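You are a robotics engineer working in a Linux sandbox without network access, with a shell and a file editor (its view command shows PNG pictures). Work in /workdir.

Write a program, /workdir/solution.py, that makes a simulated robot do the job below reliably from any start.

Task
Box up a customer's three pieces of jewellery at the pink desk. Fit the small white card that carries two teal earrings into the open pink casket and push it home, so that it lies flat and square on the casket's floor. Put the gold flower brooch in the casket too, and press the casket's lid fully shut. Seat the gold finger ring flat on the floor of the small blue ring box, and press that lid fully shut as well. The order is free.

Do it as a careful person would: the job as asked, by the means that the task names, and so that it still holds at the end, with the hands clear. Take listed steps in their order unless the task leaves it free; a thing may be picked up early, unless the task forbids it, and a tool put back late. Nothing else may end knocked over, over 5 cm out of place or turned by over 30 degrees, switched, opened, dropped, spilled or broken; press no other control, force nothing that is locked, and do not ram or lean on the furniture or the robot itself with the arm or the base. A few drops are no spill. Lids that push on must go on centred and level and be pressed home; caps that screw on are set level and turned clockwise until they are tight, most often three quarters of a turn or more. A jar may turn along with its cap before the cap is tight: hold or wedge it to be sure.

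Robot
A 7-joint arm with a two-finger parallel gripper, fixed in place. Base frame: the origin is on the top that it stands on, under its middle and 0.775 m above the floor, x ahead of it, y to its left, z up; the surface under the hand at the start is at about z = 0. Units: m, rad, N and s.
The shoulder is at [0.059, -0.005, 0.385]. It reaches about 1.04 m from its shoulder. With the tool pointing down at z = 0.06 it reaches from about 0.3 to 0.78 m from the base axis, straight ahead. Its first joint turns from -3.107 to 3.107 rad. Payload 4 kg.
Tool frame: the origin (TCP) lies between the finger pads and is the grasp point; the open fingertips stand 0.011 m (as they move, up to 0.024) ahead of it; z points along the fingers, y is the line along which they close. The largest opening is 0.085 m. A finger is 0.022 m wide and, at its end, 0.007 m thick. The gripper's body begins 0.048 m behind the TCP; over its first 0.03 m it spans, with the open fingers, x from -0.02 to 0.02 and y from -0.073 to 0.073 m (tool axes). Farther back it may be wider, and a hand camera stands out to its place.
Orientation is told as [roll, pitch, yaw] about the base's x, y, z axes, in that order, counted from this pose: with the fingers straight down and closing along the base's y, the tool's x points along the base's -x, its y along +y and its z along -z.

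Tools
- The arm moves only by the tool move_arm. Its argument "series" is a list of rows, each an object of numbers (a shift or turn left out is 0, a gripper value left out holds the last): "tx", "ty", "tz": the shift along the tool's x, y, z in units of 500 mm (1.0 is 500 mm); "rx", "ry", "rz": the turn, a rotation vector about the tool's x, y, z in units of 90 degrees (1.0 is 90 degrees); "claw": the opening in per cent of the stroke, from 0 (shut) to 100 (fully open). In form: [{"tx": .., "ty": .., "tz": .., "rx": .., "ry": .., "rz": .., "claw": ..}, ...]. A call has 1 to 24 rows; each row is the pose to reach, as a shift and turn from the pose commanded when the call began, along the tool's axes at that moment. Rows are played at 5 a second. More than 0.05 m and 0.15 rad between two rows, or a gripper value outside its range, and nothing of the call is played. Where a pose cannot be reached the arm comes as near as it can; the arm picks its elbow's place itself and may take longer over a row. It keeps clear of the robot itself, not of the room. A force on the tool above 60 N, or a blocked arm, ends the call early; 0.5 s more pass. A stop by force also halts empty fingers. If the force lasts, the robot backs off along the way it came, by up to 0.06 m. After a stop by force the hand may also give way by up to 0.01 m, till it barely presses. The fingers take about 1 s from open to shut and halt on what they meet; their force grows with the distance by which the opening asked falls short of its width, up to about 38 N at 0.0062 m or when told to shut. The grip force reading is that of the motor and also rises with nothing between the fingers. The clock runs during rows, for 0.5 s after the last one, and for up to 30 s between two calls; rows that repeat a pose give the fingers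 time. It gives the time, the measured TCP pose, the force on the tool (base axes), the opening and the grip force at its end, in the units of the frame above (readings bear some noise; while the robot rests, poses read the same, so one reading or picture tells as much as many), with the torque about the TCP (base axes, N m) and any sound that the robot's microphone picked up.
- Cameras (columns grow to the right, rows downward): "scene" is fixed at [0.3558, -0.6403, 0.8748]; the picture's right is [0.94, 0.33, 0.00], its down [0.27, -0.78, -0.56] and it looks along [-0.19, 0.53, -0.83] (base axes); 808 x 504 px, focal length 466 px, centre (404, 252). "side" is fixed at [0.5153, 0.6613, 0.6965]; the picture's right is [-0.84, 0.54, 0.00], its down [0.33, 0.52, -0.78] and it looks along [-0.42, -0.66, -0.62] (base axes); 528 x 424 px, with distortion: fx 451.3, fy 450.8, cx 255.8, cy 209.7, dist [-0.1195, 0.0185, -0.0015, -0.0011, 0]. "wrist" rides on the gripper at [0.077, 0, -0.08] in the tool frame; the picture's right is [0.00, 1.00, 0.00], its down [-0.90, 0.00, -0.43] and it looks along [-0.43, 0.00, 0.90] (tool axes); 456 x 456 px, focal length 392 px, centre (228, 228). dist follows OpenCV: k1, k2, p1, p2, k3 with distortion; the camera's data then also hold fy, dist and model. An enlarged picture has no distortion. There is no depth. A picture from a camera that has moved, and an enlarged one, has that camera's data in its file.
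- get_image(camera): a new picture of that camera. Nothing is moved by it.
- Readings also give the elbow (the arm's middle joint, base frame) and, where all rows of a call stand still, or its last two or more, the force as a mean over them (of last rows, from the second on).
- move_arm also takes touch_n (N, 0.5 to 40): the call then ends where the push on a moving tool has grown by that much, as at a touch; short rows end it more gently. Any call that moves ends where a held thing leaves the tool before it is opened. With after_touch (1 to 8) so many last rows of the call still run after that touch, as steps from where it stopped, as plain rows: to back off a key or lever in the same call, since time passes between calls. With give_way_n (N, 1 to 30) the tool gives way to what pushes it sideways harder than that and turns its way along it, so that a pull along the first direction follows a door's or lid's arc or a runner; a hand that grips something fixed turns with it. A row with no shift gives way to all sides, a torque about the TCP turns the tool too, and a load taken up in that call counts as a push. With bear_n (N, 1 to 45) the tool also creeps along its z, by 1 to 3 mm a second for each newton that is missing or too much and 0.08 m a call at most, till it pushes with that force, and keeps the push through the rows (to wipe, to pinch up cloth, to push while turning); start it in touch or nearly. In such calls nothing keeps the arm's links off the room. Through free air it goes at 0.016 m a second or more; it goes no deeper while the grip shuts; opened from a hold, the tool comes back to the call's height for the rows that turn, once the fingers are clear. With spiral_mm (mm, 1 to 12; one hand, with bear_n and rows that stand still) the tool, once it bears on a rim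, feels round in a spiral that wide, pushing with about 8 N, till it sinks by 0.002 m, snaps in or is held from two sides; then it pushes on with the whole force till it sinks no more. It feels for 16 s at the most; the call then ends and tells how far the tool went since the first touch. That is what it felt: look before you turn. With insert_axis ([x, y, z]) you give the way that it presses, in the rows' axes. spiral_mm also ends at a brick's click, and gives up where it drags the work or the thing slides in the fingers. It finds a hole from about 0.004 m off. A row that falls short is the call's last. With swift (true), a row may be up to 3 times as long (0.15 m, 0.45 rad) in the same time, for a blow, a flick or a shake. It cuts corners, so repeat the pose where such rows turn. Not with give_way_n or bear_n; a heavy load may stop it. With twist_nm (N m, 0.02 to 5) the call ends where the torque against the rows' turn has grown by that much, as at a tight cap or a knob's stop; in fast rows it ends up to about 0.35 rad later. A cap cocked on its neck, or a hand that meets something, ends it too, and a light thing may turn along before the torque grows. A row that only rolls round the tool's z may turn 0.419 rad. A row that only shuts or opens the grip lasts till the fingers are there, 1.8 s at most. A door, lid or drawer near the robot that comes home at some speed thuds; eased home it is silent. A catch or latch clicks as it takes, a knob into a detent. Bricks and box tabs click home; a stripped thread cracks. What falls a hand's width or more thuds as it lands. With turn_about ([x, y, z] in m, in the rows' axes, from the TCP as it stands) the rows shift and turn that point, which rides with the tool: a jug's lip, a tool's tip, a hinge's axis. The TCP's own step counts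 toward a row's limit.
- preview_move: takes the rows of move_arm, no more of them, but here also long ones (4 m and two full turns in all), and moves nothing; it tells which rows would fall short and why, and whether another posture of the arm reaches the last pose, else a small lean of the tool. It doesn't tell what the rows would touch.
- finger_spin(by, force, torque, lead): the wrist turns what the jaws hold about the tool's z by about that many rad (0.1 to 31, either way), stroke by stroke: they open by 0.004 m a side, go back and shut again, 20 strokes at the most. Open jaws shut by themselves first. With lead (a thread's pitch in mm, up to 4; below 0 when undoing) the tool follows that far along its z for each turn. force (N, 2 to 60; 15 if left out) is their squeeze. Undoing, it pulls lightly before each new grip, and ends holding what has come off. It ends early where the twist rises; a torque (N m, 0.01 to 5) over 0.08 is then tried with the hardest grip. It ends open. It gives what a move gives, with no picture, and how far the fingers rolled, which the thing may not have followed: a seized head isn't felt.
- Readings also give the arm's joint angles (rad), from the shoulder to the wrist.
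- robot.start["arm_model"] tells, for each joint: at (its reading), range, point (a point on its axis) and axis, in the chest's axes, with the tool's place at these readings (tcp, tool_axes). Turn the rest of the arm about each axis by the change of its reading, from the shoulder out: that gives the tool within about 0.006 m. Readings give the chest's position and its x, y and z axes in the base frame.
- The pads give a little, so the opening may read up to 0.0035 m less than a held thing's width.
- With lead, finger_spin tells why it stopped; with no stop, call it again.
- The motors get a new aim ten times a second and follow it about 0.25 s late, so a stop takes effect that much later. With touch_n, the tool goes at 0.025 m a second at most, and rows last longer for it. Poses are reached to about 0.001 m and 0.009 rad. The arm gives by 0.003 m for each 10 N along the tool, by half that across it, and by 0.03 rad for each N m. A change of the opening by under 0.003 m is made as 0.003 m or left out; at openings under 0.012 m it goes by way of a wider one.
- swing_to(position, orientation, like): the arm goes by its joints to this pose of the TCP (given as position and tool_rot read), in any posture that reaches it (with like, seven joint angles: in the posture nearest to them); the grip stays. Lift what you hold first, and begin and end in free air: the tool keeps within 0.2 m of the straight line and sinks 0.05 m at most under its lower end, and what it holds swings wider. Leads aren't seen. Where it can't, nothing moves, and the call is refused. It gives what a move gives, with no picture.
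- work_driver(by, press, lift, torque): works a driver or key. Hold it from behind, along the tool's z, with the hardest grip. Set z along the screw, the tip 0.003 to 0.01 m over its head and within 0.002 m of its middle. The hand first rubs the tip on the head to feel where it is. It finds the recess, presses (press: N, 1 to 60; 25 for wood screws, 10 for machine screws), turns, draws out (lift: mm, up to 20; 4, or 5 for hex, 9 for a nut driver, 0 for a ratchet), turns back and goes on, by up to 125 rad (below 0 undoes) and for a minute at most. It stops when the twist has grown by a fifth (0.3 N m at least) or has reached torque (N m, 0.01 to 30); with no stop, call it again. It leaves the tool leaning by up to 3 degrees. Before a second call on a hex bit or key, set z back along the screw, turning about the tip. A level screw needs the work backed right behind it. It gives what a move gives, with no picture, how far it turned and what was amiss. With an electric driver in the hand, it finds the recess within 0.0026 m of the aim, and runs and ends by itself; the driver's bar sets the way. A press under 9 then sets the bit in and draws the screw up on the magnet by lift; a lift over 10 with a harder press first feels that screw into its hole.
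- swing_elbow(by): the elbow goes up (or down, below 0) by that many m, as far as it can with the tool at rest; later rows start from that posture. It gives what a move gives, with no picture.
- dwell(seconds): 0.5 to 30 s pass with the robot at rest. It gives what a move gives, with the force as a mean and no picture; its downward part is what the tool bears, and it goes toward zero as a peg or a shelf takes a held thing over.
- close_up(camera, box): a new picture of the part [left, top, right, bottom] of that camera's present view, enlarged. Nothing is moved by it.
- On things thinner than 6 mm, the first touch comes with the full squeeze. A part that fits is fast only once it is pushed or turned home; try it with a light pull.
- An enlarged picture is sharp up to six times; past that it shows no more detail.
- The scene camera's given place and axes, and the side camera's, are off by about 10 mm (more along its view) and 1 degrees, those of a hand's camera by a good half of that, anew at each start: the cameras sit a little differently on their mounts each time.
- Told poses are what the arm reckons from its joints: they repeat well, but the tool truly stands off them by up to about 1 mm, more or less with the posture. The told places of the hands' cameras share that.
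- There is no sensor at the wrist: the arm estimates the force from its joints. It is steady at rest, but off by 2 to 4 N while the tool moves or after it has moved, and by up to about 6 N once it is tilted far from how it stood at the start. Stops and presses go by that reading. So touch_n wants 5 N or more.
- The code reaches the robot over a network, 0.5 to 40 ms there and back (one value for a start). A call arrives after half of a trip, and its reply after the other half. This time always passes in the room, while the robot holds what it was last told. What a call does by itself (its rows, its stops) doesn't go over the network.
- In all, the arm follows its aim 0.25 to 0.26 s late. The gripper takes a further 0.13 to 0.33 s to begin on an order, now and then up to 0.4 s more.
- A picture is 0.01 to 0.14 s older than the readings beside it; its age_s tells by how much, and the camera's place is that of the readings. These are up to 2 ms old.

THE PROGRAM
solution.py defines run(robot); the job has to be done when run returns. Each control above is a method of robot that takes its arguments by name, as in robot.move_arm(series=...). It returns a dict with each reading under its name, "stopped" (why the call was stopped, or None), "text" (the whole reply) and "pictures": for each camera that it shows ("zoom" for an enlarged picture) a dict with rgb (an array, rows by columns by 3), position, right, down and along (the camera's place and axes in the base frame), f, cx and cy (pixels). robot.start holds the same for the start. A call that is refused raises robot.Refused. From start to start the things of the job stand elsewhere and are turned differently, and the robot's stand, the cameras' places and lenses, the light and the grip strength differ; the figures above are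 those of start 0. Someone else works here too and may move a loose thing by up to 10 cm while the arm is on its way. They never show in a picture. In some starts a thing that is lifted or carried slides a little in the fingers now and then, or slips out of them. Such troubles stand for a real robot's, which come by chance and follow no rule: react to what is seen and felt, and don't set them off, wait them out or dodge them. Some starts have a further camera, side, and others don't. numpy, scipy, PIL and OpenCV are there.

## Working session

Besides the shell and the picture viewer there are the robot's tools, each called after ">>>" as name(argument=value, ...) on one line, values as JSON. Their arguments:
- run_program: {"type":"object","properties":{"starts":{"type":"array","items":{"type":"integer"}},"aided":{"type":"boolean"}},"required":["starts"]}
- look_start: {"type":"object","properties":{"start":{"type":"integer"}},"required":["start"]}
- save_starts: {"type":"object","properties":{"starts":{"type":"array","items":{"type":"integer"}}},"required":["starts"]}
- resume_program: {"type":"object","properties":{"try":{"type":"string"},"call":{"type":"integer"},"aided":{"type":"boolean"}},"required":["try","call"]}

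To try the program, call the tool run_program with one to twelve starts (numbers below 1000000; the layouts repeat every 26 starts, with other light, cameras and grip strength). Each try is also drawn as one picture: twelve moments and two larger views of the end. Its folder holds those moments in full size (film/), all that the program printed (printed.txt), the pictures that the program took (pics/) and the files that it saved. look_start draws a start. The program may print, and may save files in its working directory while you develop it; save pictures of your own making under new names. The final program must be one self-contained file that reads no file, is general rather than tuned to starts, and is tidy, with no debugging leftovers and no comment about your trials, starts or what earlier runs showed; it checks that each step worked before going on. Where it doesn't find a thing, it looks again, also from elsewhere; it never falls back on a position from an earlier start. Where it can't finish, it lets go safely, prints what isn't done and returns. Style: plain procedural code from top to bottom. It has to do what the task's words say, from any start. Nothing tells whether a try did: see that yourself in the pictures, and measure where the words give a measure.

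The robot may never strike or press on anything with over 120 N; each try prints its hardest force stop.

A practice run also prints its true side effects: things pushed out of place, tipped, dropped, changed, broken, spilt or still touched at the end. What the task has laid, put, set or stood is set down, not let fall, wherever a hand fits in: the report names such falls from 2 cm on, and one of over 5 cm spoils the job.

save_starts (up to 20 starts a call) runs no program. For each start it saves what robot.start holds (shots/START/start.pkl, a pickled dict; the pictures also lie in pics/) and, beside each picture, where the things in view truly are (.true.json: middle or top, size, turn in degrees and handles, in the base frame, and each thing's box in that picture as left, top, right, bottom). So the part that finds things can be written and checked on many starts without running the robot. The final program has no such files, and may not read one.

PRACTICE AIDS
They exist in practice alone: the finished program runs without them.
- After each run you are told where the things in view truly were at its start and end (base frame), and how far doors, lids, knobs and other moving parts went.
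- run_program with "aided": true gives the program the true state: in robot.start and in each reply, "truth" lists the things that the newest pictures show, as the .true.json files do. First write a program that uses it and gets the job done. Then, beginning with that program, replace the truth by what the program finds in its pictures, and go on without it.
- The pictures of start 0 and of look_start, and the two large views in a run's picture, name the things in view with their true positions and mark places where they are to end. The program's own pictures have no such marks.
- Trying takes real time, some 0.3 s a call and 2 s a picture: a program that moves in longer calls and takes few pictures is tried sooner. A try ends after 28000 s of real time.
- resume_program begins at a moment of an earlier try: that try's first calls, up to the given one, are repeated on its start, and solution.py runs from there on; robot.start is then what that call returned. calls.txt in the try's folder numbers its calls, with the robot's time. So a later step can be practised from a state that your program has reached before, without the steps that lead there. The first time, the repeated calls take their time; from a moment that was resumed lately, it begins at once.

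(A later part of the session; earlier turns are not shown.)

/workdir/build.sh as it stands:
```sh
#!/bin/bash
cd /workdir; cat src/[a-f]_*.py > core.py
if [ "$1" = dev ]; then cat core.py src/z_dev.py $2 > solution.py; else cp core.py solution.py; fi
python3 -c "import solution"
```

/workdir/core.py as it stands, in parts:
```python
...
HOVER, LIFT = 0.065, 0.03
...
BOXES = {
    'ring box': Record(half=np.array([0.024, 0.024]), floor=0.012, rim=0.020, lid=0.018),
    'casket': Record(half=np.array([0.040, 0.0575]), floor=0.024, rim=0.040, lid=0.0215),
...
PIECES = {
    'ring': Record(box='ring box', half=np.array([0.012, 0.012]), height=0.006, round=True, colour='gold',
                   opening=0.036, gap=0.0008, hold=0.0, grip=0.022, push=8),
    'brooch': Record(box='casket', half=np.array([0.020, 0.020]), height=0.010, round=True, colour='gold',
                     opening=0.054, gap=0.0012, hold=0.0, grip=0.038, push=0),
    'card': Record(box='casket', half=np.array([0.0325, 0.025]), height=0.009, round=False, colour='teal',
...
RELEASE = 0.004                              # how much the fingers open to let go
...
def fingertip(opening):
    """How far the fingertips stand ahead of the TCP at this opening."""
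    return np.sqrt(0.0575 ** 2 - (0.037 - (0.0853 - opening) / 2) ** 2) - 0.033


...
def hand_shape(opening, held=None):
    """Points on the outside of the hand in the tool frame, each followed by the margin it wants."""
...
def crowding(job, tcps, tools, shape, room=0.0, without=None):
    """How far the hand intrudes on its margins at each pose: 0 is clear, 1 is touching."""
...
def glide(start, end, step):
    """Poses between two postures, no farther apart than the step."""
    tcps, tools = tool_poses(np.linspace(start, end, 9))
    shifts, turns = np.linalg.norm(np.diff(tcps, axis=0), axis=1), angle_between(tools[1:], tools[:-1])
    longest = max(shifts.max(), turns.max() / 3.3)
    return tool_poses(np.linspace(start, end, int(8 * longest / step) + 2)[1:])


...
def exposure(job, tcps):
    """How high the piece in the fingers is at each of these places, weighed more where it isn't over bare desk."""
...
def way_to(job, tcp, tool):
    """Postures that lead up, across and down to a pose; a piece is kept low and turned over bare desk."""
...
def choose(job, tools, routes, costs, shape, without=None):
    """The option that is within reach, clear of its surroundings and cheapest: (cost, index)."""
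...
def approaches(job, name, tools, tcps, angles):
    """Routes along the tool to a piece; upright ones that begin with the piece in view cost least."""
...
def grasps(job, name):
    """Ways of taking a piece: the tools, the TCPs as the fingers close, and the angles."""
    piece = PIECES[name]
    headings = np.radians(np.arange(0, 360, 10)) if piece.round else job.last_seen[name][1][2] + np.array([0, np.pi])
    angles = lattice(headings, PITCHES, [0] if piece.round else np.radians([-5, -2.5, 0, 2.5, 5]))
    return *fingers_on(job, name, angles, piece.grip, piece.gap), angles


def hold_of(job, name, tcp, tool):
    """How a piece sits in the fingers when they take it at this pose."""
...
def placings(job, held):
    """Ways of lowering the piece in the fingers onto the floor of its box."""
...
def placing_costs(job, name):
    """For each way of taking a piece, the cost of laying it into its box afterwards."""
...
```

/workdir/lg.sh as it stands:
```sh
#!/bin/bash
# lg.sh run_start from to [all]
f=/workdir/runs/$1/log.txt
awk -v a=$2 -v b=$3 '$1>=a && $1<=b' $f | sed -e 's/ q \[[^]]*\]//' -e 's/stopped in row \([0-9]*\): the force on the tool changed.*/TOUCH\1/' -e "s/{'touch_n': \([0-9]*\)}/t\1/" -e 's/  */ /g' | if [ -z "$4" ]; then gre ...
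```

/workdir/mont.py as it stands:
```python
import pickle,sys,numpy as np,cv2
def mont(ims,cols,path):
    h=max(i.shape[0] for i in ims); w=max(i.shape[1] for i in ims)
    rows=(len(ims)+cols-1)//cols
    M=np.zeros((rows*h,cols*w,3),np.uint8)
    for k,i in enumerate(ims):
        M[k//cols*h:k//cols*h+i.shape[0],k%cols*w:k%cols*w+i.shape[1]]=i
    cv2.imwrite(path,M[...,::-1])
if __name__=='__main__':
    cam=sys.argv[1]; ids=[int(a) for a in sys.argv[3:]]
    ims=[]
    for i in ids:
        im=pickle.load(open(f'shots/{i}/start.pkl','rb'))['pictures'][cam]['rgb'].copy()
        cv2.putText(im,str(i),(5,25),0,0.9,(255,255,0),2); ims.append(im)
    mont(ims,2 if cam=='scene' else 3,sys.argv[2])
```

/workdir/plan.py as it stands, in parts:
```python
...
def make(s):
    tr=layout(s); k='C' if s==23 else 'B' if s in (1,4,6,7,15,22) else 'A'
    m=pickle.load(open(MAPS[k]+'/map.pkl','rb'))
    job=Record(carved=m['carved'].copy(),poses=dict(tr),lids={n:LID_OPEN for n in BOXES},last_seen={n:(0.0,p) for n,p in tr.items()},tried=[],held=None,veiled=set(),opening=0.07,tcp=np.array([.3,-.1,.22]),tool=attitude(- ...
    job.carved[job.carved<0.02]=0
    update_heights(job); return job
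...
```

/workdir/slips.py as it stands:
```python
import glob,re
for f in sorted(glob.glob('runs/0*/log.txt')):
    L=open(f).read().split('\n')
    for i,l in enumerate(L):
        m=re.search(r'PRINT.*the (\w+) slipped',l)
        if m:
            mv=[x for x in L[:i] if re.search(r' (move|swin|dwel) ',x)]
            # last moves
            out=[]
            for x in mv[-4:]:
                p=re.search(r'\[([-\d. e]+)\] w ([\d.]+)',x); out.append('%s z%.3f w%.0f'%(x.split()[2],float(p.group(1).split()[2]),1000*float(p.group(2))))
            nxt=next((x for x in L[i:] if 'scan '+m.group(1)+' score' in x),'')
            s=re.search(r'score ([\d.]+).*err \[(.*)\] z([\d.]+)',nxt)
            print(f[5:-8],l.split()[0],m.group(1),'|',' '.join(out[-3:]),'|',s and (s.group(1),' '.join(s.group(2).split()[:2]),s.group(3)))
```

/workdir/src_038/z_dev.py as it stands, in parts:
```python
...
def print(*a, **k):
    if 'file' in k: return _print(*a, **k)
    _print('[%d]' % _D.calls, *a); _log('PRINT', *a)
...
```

```bash
cd /workdir && ./lg.sh 040_start124 152 215 a; python3 slips.py | tail -50
```

```text
152 214.9 move 7 [ 0.2817 -0.0975 0.1169] w 0.0 F [ 1.5 -2.4 -1.9] 
152 214.9 >> lies_well brooch
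153 214.9 scan brooch score 1.05 [ 0.262 -0.0758 0. ] err [ -0. 0.2 157. ] z0.029
154 214.9 edges casket crisp 0.70 moved [-0. -0.1 -0. ] err [-0. 0.3 0.3] z0.024
154 214.9 >> make_room card
154 214.9 tightness 0.00
154 214.9 >> pick card
154 214.9 choose 0.41 own 0.29 crowd [0. 0.] head -36 pitch 0 roll -0 r 0.590 az -62 tw 26
155 214.9 preview every row is in reach
156 217.5 move 7 [ 0.2813 -0.1268 0.3551] w 0.0 F [ 1.6 -2.1 -2.6] 
157 221.1 move 15 [ 0.3386 -0.5216 0.353 ] w 0.0 F [ 1.7 -0.9 -1.3] 
158 225.1 move 17 [ 0.3397 -0.5209 0.0904] w 0.0 F [ 1.7 0.3 -1.3] 
159 226.6 move 1 [ 0.3394 -0.5205 0.0909] w 0.0435 F [ 2. 0.6 -1.8] 
160 226.6 scan card score 1.08 [ 0.3439 -0.5217 5.6723] err [-1.1 1.3 1. ] z0.005
160 226.6 edges card crisp 0.83 moved [ 0.8 -1.8 -0.6] err [-0.2 -0.5 0.4] z0.005
161 227.5 move 1 [ 0.339 -0.5194 0.0911] w 0.0435 F [ 2.5 -0.1 -1.5] 
162 230.5 move 12 t8 [ 0.3392 -0.5199 0.0311] w 0.0435 F [ 2.6 -1.1 1.1] 
163 233.7 move 12 t6 [ 0.3393 -0.5195 0.0235] w 0.044 F [ 1.4 -1.6 0.2] TOUCH12
164 234.4 move 1 [ 0.3393 -0.5195 0.0257] w 0.0435 F [-0.8 -1.3 -1.2] 
165 235.8 move 1 [ 0.3392 -0.5194 0.0256] w 0.03 F [ 0.6 -0.5 0. ] 
166 236.9 move 3 [ 0.3383 -0.5194 0.0556] w 0.03 F [ 2.3 -1.5 -3.5] 
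166 236.9 >> place card
166 236.9 choose 0.12 own 0.00 crowd [0. 0. 0.] head 225 pitch 0 roll -0 r 0.264 az -24 tw -111
167 236.9 preview every row is in reach
167 236.9 way [ 0.339 -0.521 0.356] [ 0.239 -0.17 0.356] [ 0.301 -0.107 0.356] [ 0.301 -0.107 0.08 ]
168 243.1 move 11 [ 0.3381 -0.52 0.3555] w 0.03 F [ 1. -2.9 -0.3] 
169 244.6 move 23 [ 0.3331 -0.4297 0.3564] w 0.0 F [ 2.8 -0.5 -0.9] stopped in row 6: the held thing left the tool; the commanded pose is 
170 245.7 dwel 0 {'seconds': 0.6} [ 0.3331 -0.4297 0.3564] w 0.0 F [ 3.2 -1.5 -1.7] 
170 245.7 PRINT pack: the card slipped out of the fingers
170 245.7 >> back_off
170 245.7 >> recover card
170 245.7 >> find card
170 245.7 choose 0.00 own 0.00 crowd [0.] head -60 pitch 15 roll -0 r 0.383 az -57 tw -3
171 247.2 move 4 [ 0.3093 -0.3895 0.2329] w 0.0 F [ 2. -0.7 -0.2] 
173 247.2 scan card score 1.09 [ 0.3373 -0.4559 5.236 ] err [-1.7 0.1 1. ] z0.005
173 247.2 edges card crisp 0.97 moved [ 0.7 -1.2 -0.3] err [-1. -1.1 0.7] z0.005
173 247.2 >> make_room card
173 247.2 tightness 1.19
173 247.2 way_out [-0.0275 0.0476 0. ]
173 247.2 tightness 0.00
173 247.2 >> drag card
173 247.2 choose 0.40 own 0.37 crowd [0. 0. 0. 0.] head 255 pitch -20 roll -0 r 0.569 az -68 tw -37
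174 247.2 preview every row is in reach
175 250.2 move 4 [ 0.295 -0.3645 0.3407] w 0.0 F [ 2.2 0.3 -1.2] 
176 252.6 move 9 [ 0.2896 -0.5133 0.3388] w 0.0 F [ 1.9 -2.6 -1.8] 
177 256.3 move 16 [ 0.3303 -0.4722 0.0972] w 0.0 F [-0.7 -2.7 -2.3] 
178 257.1 move 1 [ 0.3277 -0.4738 0.0971] w 0.0 F [ 1.9 -0.5 -0.8] 
179 257.1 scan card score 1.08 [ 0.338 -0.4551 5.236 ] err [-1. 0.9 1. ] z0.005
179 257.1 edges card crisp 0.80 moved [ 1.7 -0.8 -0.3] err [0.7 0. 0.7] z0.005
180 258.0 move 1 [ 0.3306 -0.472 0.0967] w 0.0 F [ 0.3 -2.6 -3.2] 
181 261.3 move 14 t7 [ 0.3356 -0.4504 0.0488] w 0.0 F [ 0.4 -1.6 -1.1] 
182 265.7 move 24 t6 [ 0.3365 -0.4507 0.0349] w 0.0 F [ 1.2 -1.1 -0.8] TOUCH19
183 267.3 move 5 t6 [ 0.3363 -0.4504 0.0349] w 0.0 F [-0.5 -2.6 -2. ] TOUCH5
184 268.1 move 1 [ 0.3364 -0.4506 0.0348] w 0.0 F [-0.8 -2. 0.2] 
185 273.4 move 24 t15 [ 0.3125 -0.4094 0.0349] w 0.0 F [ 0.6 -2. 0. ] 
186 274.8 move 4 t15 [ 0.3091 -0.4037 0.0349] w 0.0 F [ 1.2 -4.5 1.2] 
187 275.6 move 1 [ 0.3086 -0.4031 0.0408] w 0.0 F [ 1.4 -2. -2.7] 
188 277.5 move 7 [ 0.3021 -0.4246 0.0972] w 0.0 F [ 1.2 -1.4 -1.5] 
188 277.5 dragged [-0.0275 0.0476 0. ] now [ 0.3177 -0.4179 5.2302] true (array([ 0.313 , -0.411 , -1.0647]), 0.005, 0) box (array([ 0.283 , -0.099 , 0.7854]), 0.024, None)
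188 277.5 >> find card
188 277.5 choose 0.00 own 0.00 crowd [0.] head 270 pitch 15 roll -0 r 0.384 az -48 tw -42
189 278.9 move 4 [ 0.2909 -0.4637 0.2083] w 0.0 F [ 2.9 -2.2 -2.8] 
190 280.6 move 6 [ 0.3179 -0.3634 0.2333] w 0.0 F [ 1.2 -2. -2.4] 
192 280.6 scan card score 1.09 [ 0.3107 -0.4099 5.236 ] err [-2.3 1.1 1. ] z0.005
192 280.6 edges card crisp 0.97 moved [ 0.6 -1.1 -0.4] err [-1.7 0. 0.6] z0.005
192 280.6 tightness 0.02
192 280.6 >> pick card
192 280.6 choose 1.42 own 1.26 crowd [0. 0.02] head -60 pitch 10 roll 2 r 0.421 az -60 tw 0
193 280.6 preview every row is in reach
194 282.8 move 5 [ 0.2833 -0.3813 0.2197] w 0.0 F [ 1.3 0.4 -1.2] 
195 285.2 move 9 [ 0.2995 -0.398 0.0921] w 0.0 F [ 1.6 0.1 -0.9] 
196 286.9 move 1 [ 0.2992 -0.3978 0.0923] w 0.0443 F [ 2.1 -0.9 -0.9] 
197 286.9 scan card score 1.09 [ 0.3123 -0.41 5.236 ] err [-0.7 1. 1. ] z0.005
197 286.9 edges card crisp 0.96 moved [ 0.5 -0.7 -0.2] err [-0.2 0.3 0.8] z0.005
198 287.8 move 1 [ 0.3005 -0.397 0.0921] w 0.0443 F [ 1.9 -1.3 0. ] 
199 290.8 move 12 t8 [ 0.3088 -0.4039 0.0341] w 0.0443 F [ 1.1 -0.7 -0.3] 
200 293.9 move 13 t6 [ 0.3082 -0.4059 0.025 ] w 0.0451 F [-0.5 -1. 5.2] 
201 294.7 move 1 [ 0.3089 -0.4051 0.0257] w 0.0448 F [ 3.1 -1.3 4.5] 
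202 296.0 move 1 [ 0.31 -0.4051 0.0275] w 0.03 F [ 1.7 -1.4 5.9] 
203 297.4 move 4 [ 0.305 -0.401 0.0541] w 0.03 F [ 2.1 -2. -1.7] 
203 297.4 >> place card
203 297.4 choose 0.67 own 0.60 crowd [0. 0. 0.] head 46 pitch 10 roll 2 r 0.262 az -39 tw 84
204 297.4 preview every row is in reach
204 297.4 way [ 0.29 -0.386 0.174] [ 0.218 -0.183 0.174] [ 0.284 -0.131 0.174] [ 0.292 -0.116 0.082]
205 300.2 move 5 [ 0.289 -0.3857 0.1742] w 0.03 F [ 1.5 -1.3 -2.1] 
206 304.1 move 17 [ 0.2185 -0.1831 0.1736] w 0.03 F [ 2.4 -2.3 -0.5] 
207 305.5 move 4 [ 0.2831 -0.1309 0.1737] w 0.03 F [ 0. -1.6 -1.7] 
208 307.2 move 6 [ 0.2914 -0.1163 0.0819] w 0.03 F [ 0.3 -1.2 -0.5] 
209 307.2 edges card crisp 0.94 moved [0.5 1.2 0.7] err [ 0.1 0.2 -0. ] z0.058
210 307.2 edges casket crisp 0.69 moved [-0.3 -1.3 0. ] err [-0.3 -1. 0.3] z0.024
211 308.2 move 1 [ 0.2913 -0.1196 0.0814] w 0.03 F [ 1.3 -2.1 -0.3] 
212 309.9 move 6 t7 [ 0.2918 -0.1189 0.057 ] w 0.03 F [ 0. -2. 0.] 
213 312.0 move 11 t6 [ 0.2907 -0.1192 0.0533] w 0.03 F [ 1.2 -1.4 0.5] TOUCH8
214 313.1 dwel 0 {'seconds': 0.6} [ 0.2911 -0.1193 0.0533] w 0.03 F [ 1.6 -1.3 0.2] 
215 313.9 move 1 [ 0.2919 -0.1191 0.0548] w 0.03 F [ 2.5 -1.6 -1.7] 
010_start1 75 ring | move z0.104 w21 move z0.080 w0 dwel z0.080 w0 | ('1.71', '-0.9 0.1', '0.015')
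010_start1 199 card | move z0.091 w30 move z0.106 w0 dwel z0.106 w0 | ('1.02', '1.9 0.', '0.005')
010_start2 60 ring | move z0.030 w21 move z0.047 w0 dwel z0.048 w0 | ('0.05', '-19.2 -7.5', '0.003')
010_start2 102 ring | move z0.310 w21 move z0.188 w0 dwel z0.188 w0 | ('0.14', '13.3 -1.6', '0.003')
010_start2 133 ring | move z0.105 w23 move z0.055 w0 dwel z0.055 w0 | ('1.75', '-3.3 -0.3', '0.015')
010_start5 70 ring | move z0.311 w21 move z0.294 w0 dwel z0.293 w0 | None
011_start2 69 ring | move z0.107 w21 move z0.091 w0 dwel z0.091 w0 | ('1.83', '-3.6 -0.9', '0.015')
013_start4 164 card | move z0.091 w30 move z0.105 w0 dwel z0.105 w0 | ('0.07', '23.8 1.9', '0.005')
013_start8 89 ring | move z0.105 w24 move z0.268 w0 dwel z0.268 w0 | ('0.11', '-87.1 -25.7', '0.003')
013_start8 168 ring | move z0.101 w24 move z0.103 w0 dwel z0.103 w0 | ('0.11', '-13.1 29.2', '0.019')
013_start8 407 card | move z0.268 w30 move z0.134 w0 dwel z0.134 w0 | ('1.09', '-9.5 -4.1', '0.040')
015_start0 133 brooch | move z0.225 w39 move z0.224 w0 dwel z0.224 w0 | ('0.08', '7.2 -14.7', '0.005')
015_start16 127 brooch | move z0.024 w37 move z0.089 w2 dwel z0.089 w0 | ('0.89', '-1.7 -0.6', '0.005')
015_start16 181 card | move z0.091 w30 move z0.108 w0 dwel z0.108 w0 | ('0.22', '-0.3 5.1', '0.005')
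015_start8 63 ring | move z0.091 w24 move z0.097 w0 dwel z0.097 w0 | ('0.29', '3.8 1.6', '0.003')
016_start22 66 ring | move z0.026 w24 move z0.078 w0 dwel z0.078 w0 | ('1.78', '-0.1 -0.1', '0.003')
016_start23 54 ring | move z0.104 w24 move z0.090 w0 dwel z0.090 w0 | ('1.74', '1.9 -0.4', '0.015')
016_start24 89 ring | move z0.180 w21 move z0.179 w0 dwel z0.179 w0 | ('1.73', '1.5 -2.5', '0.015')
030_start110 90 ring | move z0.103 w21 move z0.047 w0 dwel z0.047 w0 | ('0.16', '3.9 28.6', '0.023')
030_start110 1218 brooch | move z0.089 w38 move z0.095 w0 dwel z0.095 w0 | ('1.01', '0.5 -0.4', '0.005')
032_start114 100 ring | move z0.090 w21 move z0.103 w0 dwel z0.103 w0 | ('0.25', '15. 27.4', '0.003')
032_start129 128 brooch | move z0.285 w37 move z0.284 w14 dwel z0.283 w0 | ('0.92', '0.5 1.1', '0.005')
032_start23 47 ring | move z0.029 w22 move z0.046 w0 dwel z0.046 w0 | ('1.55', '0.9 -0.8', '0.003')
032_start23 71 ring | move z0.150 w24 move z0.128 w0 dwel z0.128 w0 | ('0.17', '-4.5 -12.', '0.011')
032_start23 1060 card | move z0.091 w30 move z0.112 w0 dwel z0.112 w0 | ('0.05', '-16.5 -24.9', '0.005')
032_start9 75 ring | move z0.178 w21 move z0.179 w0 dwel z0.179 w0 | ('1.76', '-1.9 -0.2', '0.003')
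037_start2 196 card | move z0.057 w30 move z0.081 w30 move z0.081 w0 | ('1.08', '-2. -1.7', '0.029')
037_start23 157 card | move z0.058 w30 move z0.080 w0 dwel z0.080 w0 | ('1.07', '1.5 0.6', '0.005')
039_start124 423 card | move z0.056 w30 move z0.057 w0 dwel z0.057 w0 | ('1.08', '-1.7 2.', '0.029')
040_start124 170 card | move z0.355 w30 move z0.356 w0 dwel z0.356 w0 | ('1.09', '-1.7 0.1', '0.005')
```

```bash
cd /workdir && ls runs/038_start124/pics | sed -n 50,90p | tr '\n' ' '; ls runs/038_start124/pics | grep -E '^1(5[0-9]|6[0-9]|7[0-9])'
```

```text
070_wrist.png 071_zoom.json 071_zoom.png 079_zoom.json 079_zoom.png 093_wrist.json 093_wrist.png 094_zoom.json 094_zoom.png 095_wrist.json 095_wrist.png 099_wrist.json 099_wrist.png 100_zoom.json 100_zoom.png 106_wrist.json 106_wrist.png 107_zoom.json 107_zoom.png 118_zoom.json 118_zoom.png 119_zoom.json 119_zoom.png 127_zoom.json 127_zoom.png 142_zoom.json 142_zoom.png 156_zoom.json 156_zoom.png 164_zoom.json 164_zoom.png 165_zoom.json 165_zoom.png 171_zoom.json 171_zoom.png 172_zoom.json 172_zoom.png 179_zoom.json 179_zoom.png 180_zoom.json 180_zoom.png 156_zoom.json
156_zoom.png
164_zoom.json
164_zoom.png
165_zoom.json
165_zoom.png
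171_zoom.json
171_zoom.png
172_zoom.json
172_zoom.png
179_zoom.json
179_zoom.png
```

```bash
cd /workdir && for d in runs/037_start* runs/040_start124; do echo $d; grep -E ">> place| way " $d/log.txt | sed -e 's/  */ /g' | cut -c1-150 | grep -A1 ">> place" | grep -v '^--' | paste - - | cut -c1-170; done; cat plan.py | head -60; cat mp.py; nproc
```

```text
runs/037_start1
 70 103.6 >> place ring	 71 103.6 way [ 0.025 -0.308 0.057] [ 0.149 -0.42 0.069] [ 0.149 -0.42 0.069] [ 0.149 -0.42 0.069]
120 173.8 >> place brooch	121 173.8 way [ 0.28 -0.196 0.16 ] [ 0.218 -0.269 0.16 ] [ 0.122 -0.276 0.16 ] [ 0.129 -0.275 0.079]
161 224.8 >> place card	162 224.8 way [-0.047 -0.19 0.058] [ 0.04 -0.267 0.082] [ 0.124 -0.289 0.082] [ 0.124 -0.289 0.082]
runs/037_start109
133 183.0 >> place ring	134 183.0 way [ 0.476 -0.152 0.16 ] [ 0.439 -0.091 0.16 ] [ 0.379 -0.168 0.16 ] [ 0.379 -0.168 0.067]
190 269.5 >> place brooch	191 269.5 way [0.262 0.106 0.161] [ 0.336 -0.043 0.161] [ 0.282 -0.116 0.161] [ 0.288 -0.103 0.079]
231 326.5 >> place card	232 326.5 way [ 0.22 -0.243 0.056] [ 0.239 -0.17 0.08 ] [ 0.302 -0.108 0.08 ] [ 0.302 -0.108 0.08 ]
runs/037_start114
 72 107.2 >> place ring	 73 107.2 way [ 0.26 -0.215 0.086] [ 0.316 -0.252 0.086] [ 0.399 -0.189 0.086] [ 0.402 -0.191 0.068]
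126 184.7 >> place brooch	127 184.7 way [0.301 0.171 0.16 ] [ 0.334 -0.027 0.16 ] [ 0.282 -0.107 0.16 ] [ 0.285 -0.101 0.079]
167 236.5 >> place card	168 236.5 way [ 0.319 -0.256 0.056] [ 0.335 -0.2 0.08 ] [ 0.301 -0.107 0.08 ] [ 0.301 -0.107 0.08 ]
runs/037_start14
 69 99.1 >> place ring	 70 99.1 way [ 0.158 -0.264 0.086] [ 0.318 -0.253 0.086] [ 0.402 -0.189 0.086] [ 0.404 -0.191 0.069]
122 177.2 >> place brooch	123 177.2 way [0.221 0.012 0.132] [ 0.249 -0.1 0.132] [ 0.258 -0.121 0.132] [ 0.275 -0.097 0.081]
163 232.6 >> place card	164 232.6 way [ 0.219 -0.296 0.056] [ 0.32 -0.213 0.08 ] [ 0.291 -0.118 0.08 ] [ 0.291 -0.118 0.08 ]
runs/037_start2
 99 136.7 >> place ring	100 136.7 way [ 0.361 -0.268 0.056] [ 0.302 -0.198 0.068] [ 0.4 -0.191 0.068] [ 0.4 -0.191 0.068]
150 211.3 >> place brooch	151 211.3 way [0.32 0.06 0.162] [ 0.2 -0.169 0.162] [ 0.257 -0.129 0.162] [ 0.279 -0.098 0.081]
193 275.5 >> place card	194 275.5 way [ 0.23 -0.24 0.057] [ 0.229 -0.18 0.081] [ 0.291 -0.117 0.081] [ 0.291 -0.117 0.081]
217 315.5 >> place card	218 315.5 way [ 0.289 -0.125 0.097] [ 0.289 -0.119 0.097] [ 0.289 -0.119 0.097] [ 0.291 -0.117 0.082]
runs/037_start22
 70 103.0 >> place ring	 71 103.0 way [ 0.02 -0.321 0.057] [ 0.047 -0.4 0.069] [ 0.149 -0.42 0.069] [ 0.149 -0.42 0.069]
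120 177.1 >> place brooch	121 177.1 way [ 0.238 -0.141 0.16 ] [ 0.208 -0.275 0.16 ] [ 0.116 -0.278 0.16 ] [ 0.13 -0.275 0.079]
182 252.5 >> place card	183 252.5 way [-0.008 -0.194 0.058] [ 0.046 -0.266 0.083] [ 0.123 -0.288 0.083] [ 0.123 -0.288 0.083]
runs/037_start23
 50 65.8 >> place ring	 51 65.8 way [0.151 0.216 0.057] [0.232 0.303 0.069] [0.192 0.403 0.069] [0.192 0.403 0.069]
111 168.8 >> place brooch	112 168.8 way [-0.033 0.325 0.161] [0.084 0.285 0.161] [0.163 0.296 0.161] [0.107 0.287 0.08 ]
154 231.3 >> place card	155 231.3 way [0.328 0.237 0.058] [0.214 0.297 0.081] [0.108 0.301 0.081] [0.108 0.301 0.081]
174 260.5 >> place card	175 260.5 way [0.225 0.302 0.058] [0.197 0.356 0.081] [0.108 0.301 0.081] [0.108 0.301 0.081]
runs/037_start8
 70 104.6 >> place ring	 71 104.6 way [ 0.227 -0.212 0.087] [ 0.318 -0.251 0.087] [ 0.401 -0.187 0.087] [ 0.404 -0.189 0.068]
124 182.5 >> place brooch	125 182.5 way [0.263 0.035 0.162] [ 0.332 -0.053 0.162] [ 0.278 -0.119 0.162] [ 0.287 -0.1 0.08 ]
164 237.5 >> place card	165 237.5 way [ 0.309 -0.45 0.237] [ 0.239 -0.17 0.237] [ 0.302 -0.107 0.237] [ 0.302 -0.107 0.08 ]
runs/040_start124
 72 102.5 >> place ring	 73 102.5 way [ 0.282 -0.194 0.116] [ 0.313 -0.25 0.116] [ 0.397 -0.186 0.116] [ 0.403 -0.192 0.068]
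126 179.0 >> place brooch	127 179.0 way [0.233 0.169 0.16 ] [ 0.334 -0.028 0.16 ] [ 0.281 -0.108 0.16 ] [ 0.284 -0.102 0.079]
166 236.9 >> place card	167 236.9 way [ 0.339 -0.521 0.356] [ 0.239 -0.17 0.356] [ 0.301 -0.107 0.356] [ 0.301 -0.107 0.08 ]
203 297.4 >> place card	204 297.4 way [ 0.29 -0.386 0.174] [ 0.218 -0.183 0.174] [ 0.284 -0.131 0.174] [ 0.292 -0.116 0.082]
import sys,json,glob,pickle,numpy as np,core
from core import *
from ov import N
def layout(s):
    tr={}
    for f in glob.glob('shots/%d/**/*.true.json'%s,recursive=True):
        d=json.load(open(f)); d=d if isinstance(d,list) else d.get('things',d.get('truth'))
        for t in d:
            for k,n in N.items():
                if t['name']==n:
                    c=t.get('centre',t.get('top')); tr[k]=np.array([c[0],c[1],np.radians(t['yaw']+90)])
    return tr
MAPS={'A':'runs/010_start19','B':'runs/010_start1','C':'runs/010_start23'}
def make(s):
    tr=layout(s); k='C' if s==23 else 'B' if s in (1,4,6,7,15,22) else 'A'
    m=pickle.load(open(MAPS[k]+'/map.pkl','rb'))
    job=Record(carved=m['carved'].copy(),poses=dict(tr),lids={n:LID_OPEN for n in BOXES},last_seen={n:(0.0,p) for n,p in tr.items()},tried=[],held=None,veiled=set(),opening=0.07,tcp=np.array([.3,-.1,.22]),tool=attitude(-0.4,0,0),joints=np.zeros(7))
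    job.carved[job.carved<0.02]=0
    update_heights(job); return job
class Done(Exception): pass
def fake(job,options,opening,look,without=None):
    tools,routes,costs=options(); shape=hand_shape(opening,job.held); c,i=choose(job,tools,routes,costs,shape,without)
    T=tools[i]; q=posture(routes[i,-1],T)
    job.out='%4.1f cr %.2f h%4.0f p%3.0f tw%4.0f'%(c,crowding(job,routes[i],T[None],shape,without=without).max(),np.degrees(np.arctan2(T[1,1],T[0,1])+np.pi/2),np.degrees(np.arctan2(T[2,0],-T[2,2])),np.degrees(q[3]))
    raise Done
core.line_up=fake
def one(s):
    job=make(s); o='%2d'%s
    for n in PIECES:
        try: pick(job,n)
        except Done: o+=' | '+n[0]+' '+job.out
        except Exception as e: o+=' | '+repr(e)[:30]
    return o
if __name__=='__main__':
    from multiprocessing import Pool
    for o in Pool(4).map(one,[int(a) for a in sys.argv[1:]] or range(26)): print(o)
import sys,pickle,numpy as np,cv2,glob
from mont import mont
ims=[]
for r in sys.argv[1:]:
    f='runs/%s/map.pkl'%r
    m=pickle.load(open(f,'rb'))
    c=m['carved']; im=cv2.applyColorMap((c/0.24*255).astype(np.uint8),cv2.COLORMAP_JET)[...,::-1].copy()
    e=cv2.morphologyEx(m['desk'].astype(np.uint8),cv2.MORPH_GRADIENT,np.ones((2,2),np.uint8))>0; im[e]=255
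    im=cv2.resize(im[::-1,::-1][:260],None,fx=1.5,fy=1.5,interpolation=cv2.INTER_NEAREST); cv2.putText(im,r,(4,16),0,0.5,(255,255,0),1); ims.append(im)
mont(ims,2,'v/b.png')
2
```

```bash
cd /workdir && ./lg.sh 037_start22 150 184 a; python3 mp.py 040_start124 037_start8 037_start22 037_start23
```

```text
150 212.5 move 3 [ 0.1309 -0.2663 0.2202] w 0.0 F [1.6 0.7 1.7] 
151 213.7 swin 0 {'by': 0.3} [ 0.131 -0.2666 0.22 ] w 0.0 F [1.8 0.9 0.8] 
152 215.6 move 7 [-0.0522 -0.2014 0.2208] w 0.0 F [2.1 0.6 0.3] 
153 218.1 move 9 [-0.0196 -0.1937 0.0915] w 0.0 F [0.6 1.5 2.8] 
154 219.6 move 1 [-0.0193 -0.1941 0.0915] w 0.0444 F [0. 1.8 3.5] 
155 219.6 scan card score 1.06 [ 0.0043 -0.1902 0.0873] err [-0.7 -1.2 2. ] z0.005
155 219.6 edges card crisp 0.94 moved [ 0.6 0.7 -2.1] err [-0. -0.5 -0.1] z0.005
156 220.4 move 1 [-0.018 -0.1948 0.0915] w 0.0444 F [1.3 3.3 2.1] 
157 223.3 move 12 t8 [-0.0039 -0.1921 0.0373] w 0.0444 F [ 1.2 1.5 -0.7] 
158 224.7 move 16 t6 [-0.0041 -0.1921 0.0375] w 0.0444 F [ 1.3 1.5 -0.6] 
158 224.7 PRINT pack: the fingers met something over the card
158 224.7 >> back_off
159 226.0 move 4 t15 [-0.0045 -0.1917 0.0568] w 0.0448 F [0.2 1.8 1. ] 
160 228.5 move 6 t15 [-0.0169 -0.1945 0.105 ] w 0.0448 F [1.9 2.2 0.5] 
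160 228.5 >> find casket
160 228.5 choose 0.05 own 0.00 crowd [0.] head 210 pitch 15 roll -0 r 0.275 az -48 tw -102
161 229.8 move 4 [-0.0477 -0.2001 0.2202] w 0.0444 F [1.7 2.5 2.7] 
162 232.1 move 8 [ 0.1768 -0.2431 0.2341] w 0.0444 F [2.9 2.4 2.1] 
163 232.8 move 1 [ 0.1766 -0.2431 0.2329] w 0.0444 F [1.1 2.1 0. ] 
165 232.8 scan casket score 1.44 [ 0.13 -0.2686 0. ] err [-0. 0.4 0. ] z0.024
165 232.8 edges casket crisp 0.85 moved [ 0.1 -0.9 -0.3] err [ 0.1 -0.4 -0.3] z0.024
165 232.8 edges casket crisp 0.85 moved [ 0. 0. -0.1] err [ 0. -0.5 -0.4] z0.024
165 232.8 >> make_room card
165 232.8 tightness 0.00
165 232.8 >> pick card
165 232.8 choose 1.65 own 1.33 crowd [0. 0.] head 4 pitch 15 roll 2 r 0.251 az -124 tw 127
166 232.8 preview would fall short: row 1 (row 1: joint 4 at its end (1 is at the shoulder); short by 0.228 m and 2.164 rad; no clear posture reaches the last pose from
166 232.8 choose 1.86 own 1.50 crowd [0. 0.] head 4 pitch 20 roll 2 r 0.268 az -129 tw 132
167 232.8 preview would fall short: row 1 (row 1: joint 4 at its end (1 is at the shoulder); short by 0.238 m and 2.269 rad; no clear posture reaches the last pose from
167 232.8 choose 2.10 own 1.70 crowd [0. 0.] head 4 pitch 25 roll 2 r 0.287 az -133 tw 136
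168 232.8 preview would fall short: row 1 (row 1: joint 4 at its end (1 is at the shoulder); short by 0.244 m and 2.321 rad; no clear posture reaches the last pose from
168 232.8 choose 2.14 own 1.78 crowd [0. 0.] head 184 pitch -35 roll -2 r 0.325 az -139 tw -37
169 232.8 preview would fall short: row 1 (row 1: the arm would meet the robot's body; short by 0.014 m and 0.052 rad; no clear posture reaches the last pose from here;
169 232.8 choose 2.17 own 1.50 crowd [0. 0.05] head 183 pitch -35 roll -0 r 0.316 az -141 tw -36
170 232.8 preview would fall short: row 1 (row 1: joint 4 at its end (1 is at the shoulder); short by 0.184 m and 0.628 rad; no clear posture reaches the last pose from
170 232.8 choose 2.19 own 1.65 crowd [0. 0.] head 184 pitch -30 roll -2 r 0.306 az -136 tw -40
171 232.8 preview would fall short: row 1 (row 1: joint 4 at its end (1 is at the shoulder); short by 0.162 m and 0.506 rad; no clear posture reaches the last pose from
171 232.8 choose 2.27 own 1.56 crowd [0. 0.] head 184 pitch -25 roll -2 r 0.287 az -133 tw -44
172 232.8 preview would fall short: row 1 (row 1: joint 4 at its end (1 is at the shoulder); short by 0.165 m and 0.489 rad; no clear posture reaches the last pose from
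172 232.8 choose 2.32 own 2.07 crowd [0. 0.] head 4 pitch 10 roll 5 r 0.249 az -117 tw 121
173 232.8 preview would fall short: row 1 (row 1: joint 4 at its end (1 is at the shoulder); short by 0.223 m and 2.147 rad; another posture of the arm reaches the last
174 239.2 move 24 [-0.0349 -0.2106 0.2212] w 0.0448 F [0.7 0.5 0.1] 
175 241.6 move 9 [-0.0124 -0.1969 0.0926] w 0.0444 F [ 1.4 -0.6 0.9] 
176 241.6 scan card score 1.09 [ 0.003 -0.1905 0. ] err [-2. -1.5 -3. ] z0.005
176 241.6 edges card crisp 0.97 moved [1.5 0.6 2.9] err [-0.6 -0.9 -0.1] z0.005
177 242.4 move 1 [-0.0127 -0.1983 0.0926] w 0.0448 F [ 1.7 1.4 -0.5] 
178 245.3 move 12 t8 [-0.0044 -0.193 0.0359] w 0.0444 F [2.8 1.4 1.9] 
179 248.3 move 14 t6 [-0.002 -0.1922 0.0257] w 0.0448 F [ 1. -0.2 2.7] TOUCH12
180 249.0 move 1 [-0.0022 -0.1924 0.0276] w 0.0448 F [ 1.4 -1.7 2.9] 
181 251.1 move 1 [-0.0023 -0.1921 0.0285] w 0.03 F [2.3 1.3 3.9] 
182 252.5 move 4 [-0.0079 -0.1945 0.0583] w 0.03 F [ 0. -0.2 0.7] 
182 252.5 >> place card
182 252.5 choose 0.63 own 0.60 crowd [0. 0. 0.] head 1 pitch 10 roll 5 r 0.315 az -88 tw 88
183 252.5 preview every row is in reach
183 252.5 way [-0.008 -0.194 0.058] [ 0.046 -0.266 0.083] [ 0.123 -0.288 0.083] [ 0.123 -0.288 0.083]
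184 254.1 move 4 [ 0.0469 -0.2674 0.0819] w 0.03 F [1. 1. 1.4] 
```

View /workdir/v/b.png

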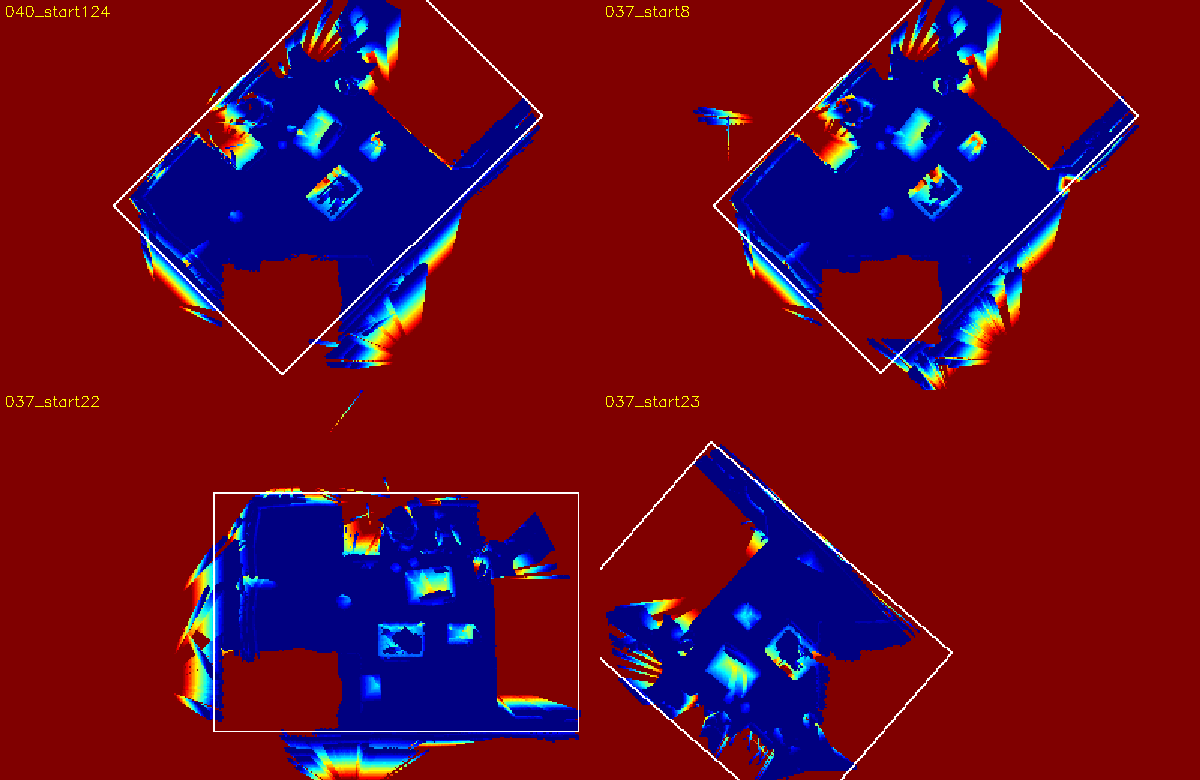

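```bash
cd /workdir && cat > ways.py <<'E'
import sys,time,pickle,numpy as np,core,plan
from core import *
plan.MAPS.update(A='runs/040_start124',B='runs/037_start22',C='runs/037_start23')
def one(s):
    job=plan.make(s); o='%2d'%s
    for n,p in PIECES.items():
        try:
            job.held=None
            tools,tcps,angles=grasps(job,n); routes,costs=approaches(job,n,tools,tcps,angles)
            c,i=choose(job,tools,routes,costs+placing_costs(job,n),hand_shape(p.opening))
            job.held=hold_of(job,n,tcps[i],tools[i]); job.tool=tools[i]; job.tcp=tcps[i]+LIFT*job.tool[:,2]/job.tool[2,2]; job.opening=p.grip
            del job.poses[n]
            T,R,C=placings(job,job.held); c,k=choose(job,T,R,C,hand_shape(p.grip+RELEASE,job.held))
            t=time.process_time(); w=way_to(job,R[k,0],T[k]); t=time.process_time()-t
            P=[glide(a,b,0.015) for a,b in zip(w[:-2],w[1:-1])]; tc,tl=map(np.concatenate,zip(*P))
            cr=crowding(job,tc,tl,hand_shape(p.grip,job.held)).max()
            bad=(exposure(job,tc)>2*(tc[:,2]-fingertip(p.grip))).sum()
            o+=' | %s h%.3f n%3d bad%3d cr%.2f %4.1fs'%(n[0],tc[:,2].max(),len(tc),bad,cr,t)
            job.held=None
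            if n=='ring': job.lids['ring box']=0.0
        except Exception as e: o+=' | '+repr(e)[:30]
    return o
if __name__=='__main__':
    from multiprocessing import Pool
    for o in Pool(2).map(one,[int(a) for a in sys.argv[1:]] or range(26)): print(o)
E
./build.sh && OMP_NUM_THREADS=1 python3 ways.py | tee ways_old.txt; cat ed.py
```

```text
 0 | r h0.327 n 32 bad  5 cr0.00  2.4s | b h0.160 n 32 bad  7 cr0.00  0.8s | c h0.083 n100 bad  8 cr0.00  0.5s
 1 | r h0.069 n 15 bad  4 cr0.00  0.2s | b h0.160 n 22 bad  7 cr0.00  0.6s | c h0.132 n 51 bad 19 cr0.00  0.9s
 2 | r h0.087 n 22 bad  4 cr0.00  0.3s | b h0.162 n 52 bad 42 cr0.00  1.4s | c h0.080 n 39 bad  7 cr0.00  0.3s
 3 | r h0.087 n 19 bad  4 cr0.00  0.5s | b h0.161 n 45 bad  9 cr0.00  1.0s | c h0.118 n 28 bad 10 cr1.27  2.9s
 4 | r h0.069 n  7 bad  5 cr0.00  0.2s | b h0.162 n 63 bad 16 cr0.00  1.5s | c h0.080 n 11 bad  6 cr0.00  0.2s
 5 | r h0.191 n  5 bad  5 cr0.00  0.5s | b h0.161 n 38 bad  8 cr0.00  0.9s | c h0.080 n 46 bad 10 cr0.00  0.3s
 6 | r h0.069 n 35 bad  4 cr0.00  0.4s | b h0.117 n 76 bad 53 cr0.00  1.7s | c h0.088 n 12 bad  8 cr0.00  0.1s
 7 | r h0.069 n 39 bad  4 cr0.00  0.5s | b h0.162 n 56 bad 15 cr0.00  1.4s | c h0.080 n 12 bad  6 cr0.00  0.2s
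 8 | r h0.087 n 30 bad  4 cr0.00  0.5s | b h0.161 n 41 bad 12 cr0.00  1.0s | c h0.238 n 85 bad  5 cr0.00  3.0s
 9 | r h0.282 n 19 bad  6 cr0.00  1.6s | b h0.161 n 16 bad  8 cr0.00  0.5s | c h0.080 n 23 bad 11 cr0.00  0.3s
10 | r h0.087 n 15 bad  4 cr0.00  0.3s | b h0.160 n 24 bad  7 cr0.00  0.7s | c h0.080 n 15 bad 10 cr0.00  0.2s
11 | r h0.087 n 37 bad  4 cr0.00  0.6s | b h0.175 n 33 bad 14 cr0.00  1.1s | c h0.083 n 31 bad  8 cr0.00  0.3s
12 | r h0.087 n 37 bad  4 cr0.00  0.5s | b h0.162 n 46 bad 19 cr0.00  1.2s | c h0.080 n 32 bad  9 cr0.00  0.2s
13 | r h0.087 n 44 bad  4 cr0.00  0.6s | b h0.132 n 58 bad 33 cr0.00  1.2s | c h0.080 n 15 bad  9 cr0.00  0.2s
14 | r h0.087 n 40 bad  4 cr0.00  0.6s | b h0.132 n 54 bad 29 cr0.00  1.2s | c h0.080 n 16 bad  7 cr0.00  0.2s
15 | r h0.069 n 16 bad  7 cr0.00  0.2s | b h0.160 n 19 bad  7 cr0.00  0.6s | c h0.081 n 28 bad  8 cr0.00  0.2s
16 | r h0.207 n 33 bad  4 cr0.00  1.4s | b h0.175 n 36 bad 14 cr0.00  1.1s | c h0.082 n 87 bad  8 cr0.00  0.4s
17 | r h0.357 n 27 bad  0 cr0.00  2.0s | b h0.160 n 29 bad  8 cr0.00  0.7s | c h0.081 n 19 bad  7 cr0.00  0.2s
18 | r h0.087 n 25 bad  4 cr0.00  0.2s | b h0.162 n 45 bad 24 cr0.00  1.2s | c h0.089 n 40 bad  6 cr0.00  0.3s
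19 | r h0.087 n  6 bad  5 cr0.00  0.2s | b h0.161 n 59 bad 12 cr0.00  1.3s | c h0.080 n 14 bad  8 cr0.00  0.2s
20 | r h0.087 n 13 bad  4 cr0.00  0.3s | b h0.160 n 38 bad  7 cr0.00  1.0s | c h0.358 n 45 bad  2 cr0.00  2.4s
21 | r h0.087 n  9 bad  4 cr0.00  0.3s | b h0.159 n 28 bad  8 cr0.00  0.7s | c h0.088 n 37 bad 11 cr0.00  0.5s
22 | r h0.069 n 14 bad  4 cr0.00  0.2s | b h0.161 n 33 bad  9 cr0.00  0.7s | c h0.089 n 14 bad  7 cr0.00  0.1s
23 | r h0.069 n 58 bad  4 cr0.00  0.3s | b h0.161 n 22 bad 15 cr0.00  0.7s | c h0.081 n 39 bad 14 cr0.00  0.3s
24 | r h0.087 n 34 bad  5 cr0.00  0.8s | b h0.162 n 48 bad 33 cr0.00  1.4s | c h0.081 n 36 bad  7 cr0.00  0.3s
25 | r h0.117 n 22 bad 12 cr0.00  0.5s | b h0.159 n 28 bad 11 cr0.00  0.8s | c h0.080 n 10 bad  8 cr0.00  0.2s
def sub(f,a,b):
    f='/workdir/src/'+f; s=open(f).read(); assert s.count(a)==1,(f,a,s.count(a)); open(f,'w').write(s.replace(a,b))
def func(f,name,new):
    import re
    f='/workdir/src/'+f; s=open(f).read()
    m=re.search(r'^def %s\(.*?(?=^def |^# ---|\Z)'%name,s,re.S|re.M); assert m,name
    open(f,'w').write(s[:m.start()]+(new.strip('\n')+'\n\n\n' if new else '')+s[m.end():])
```

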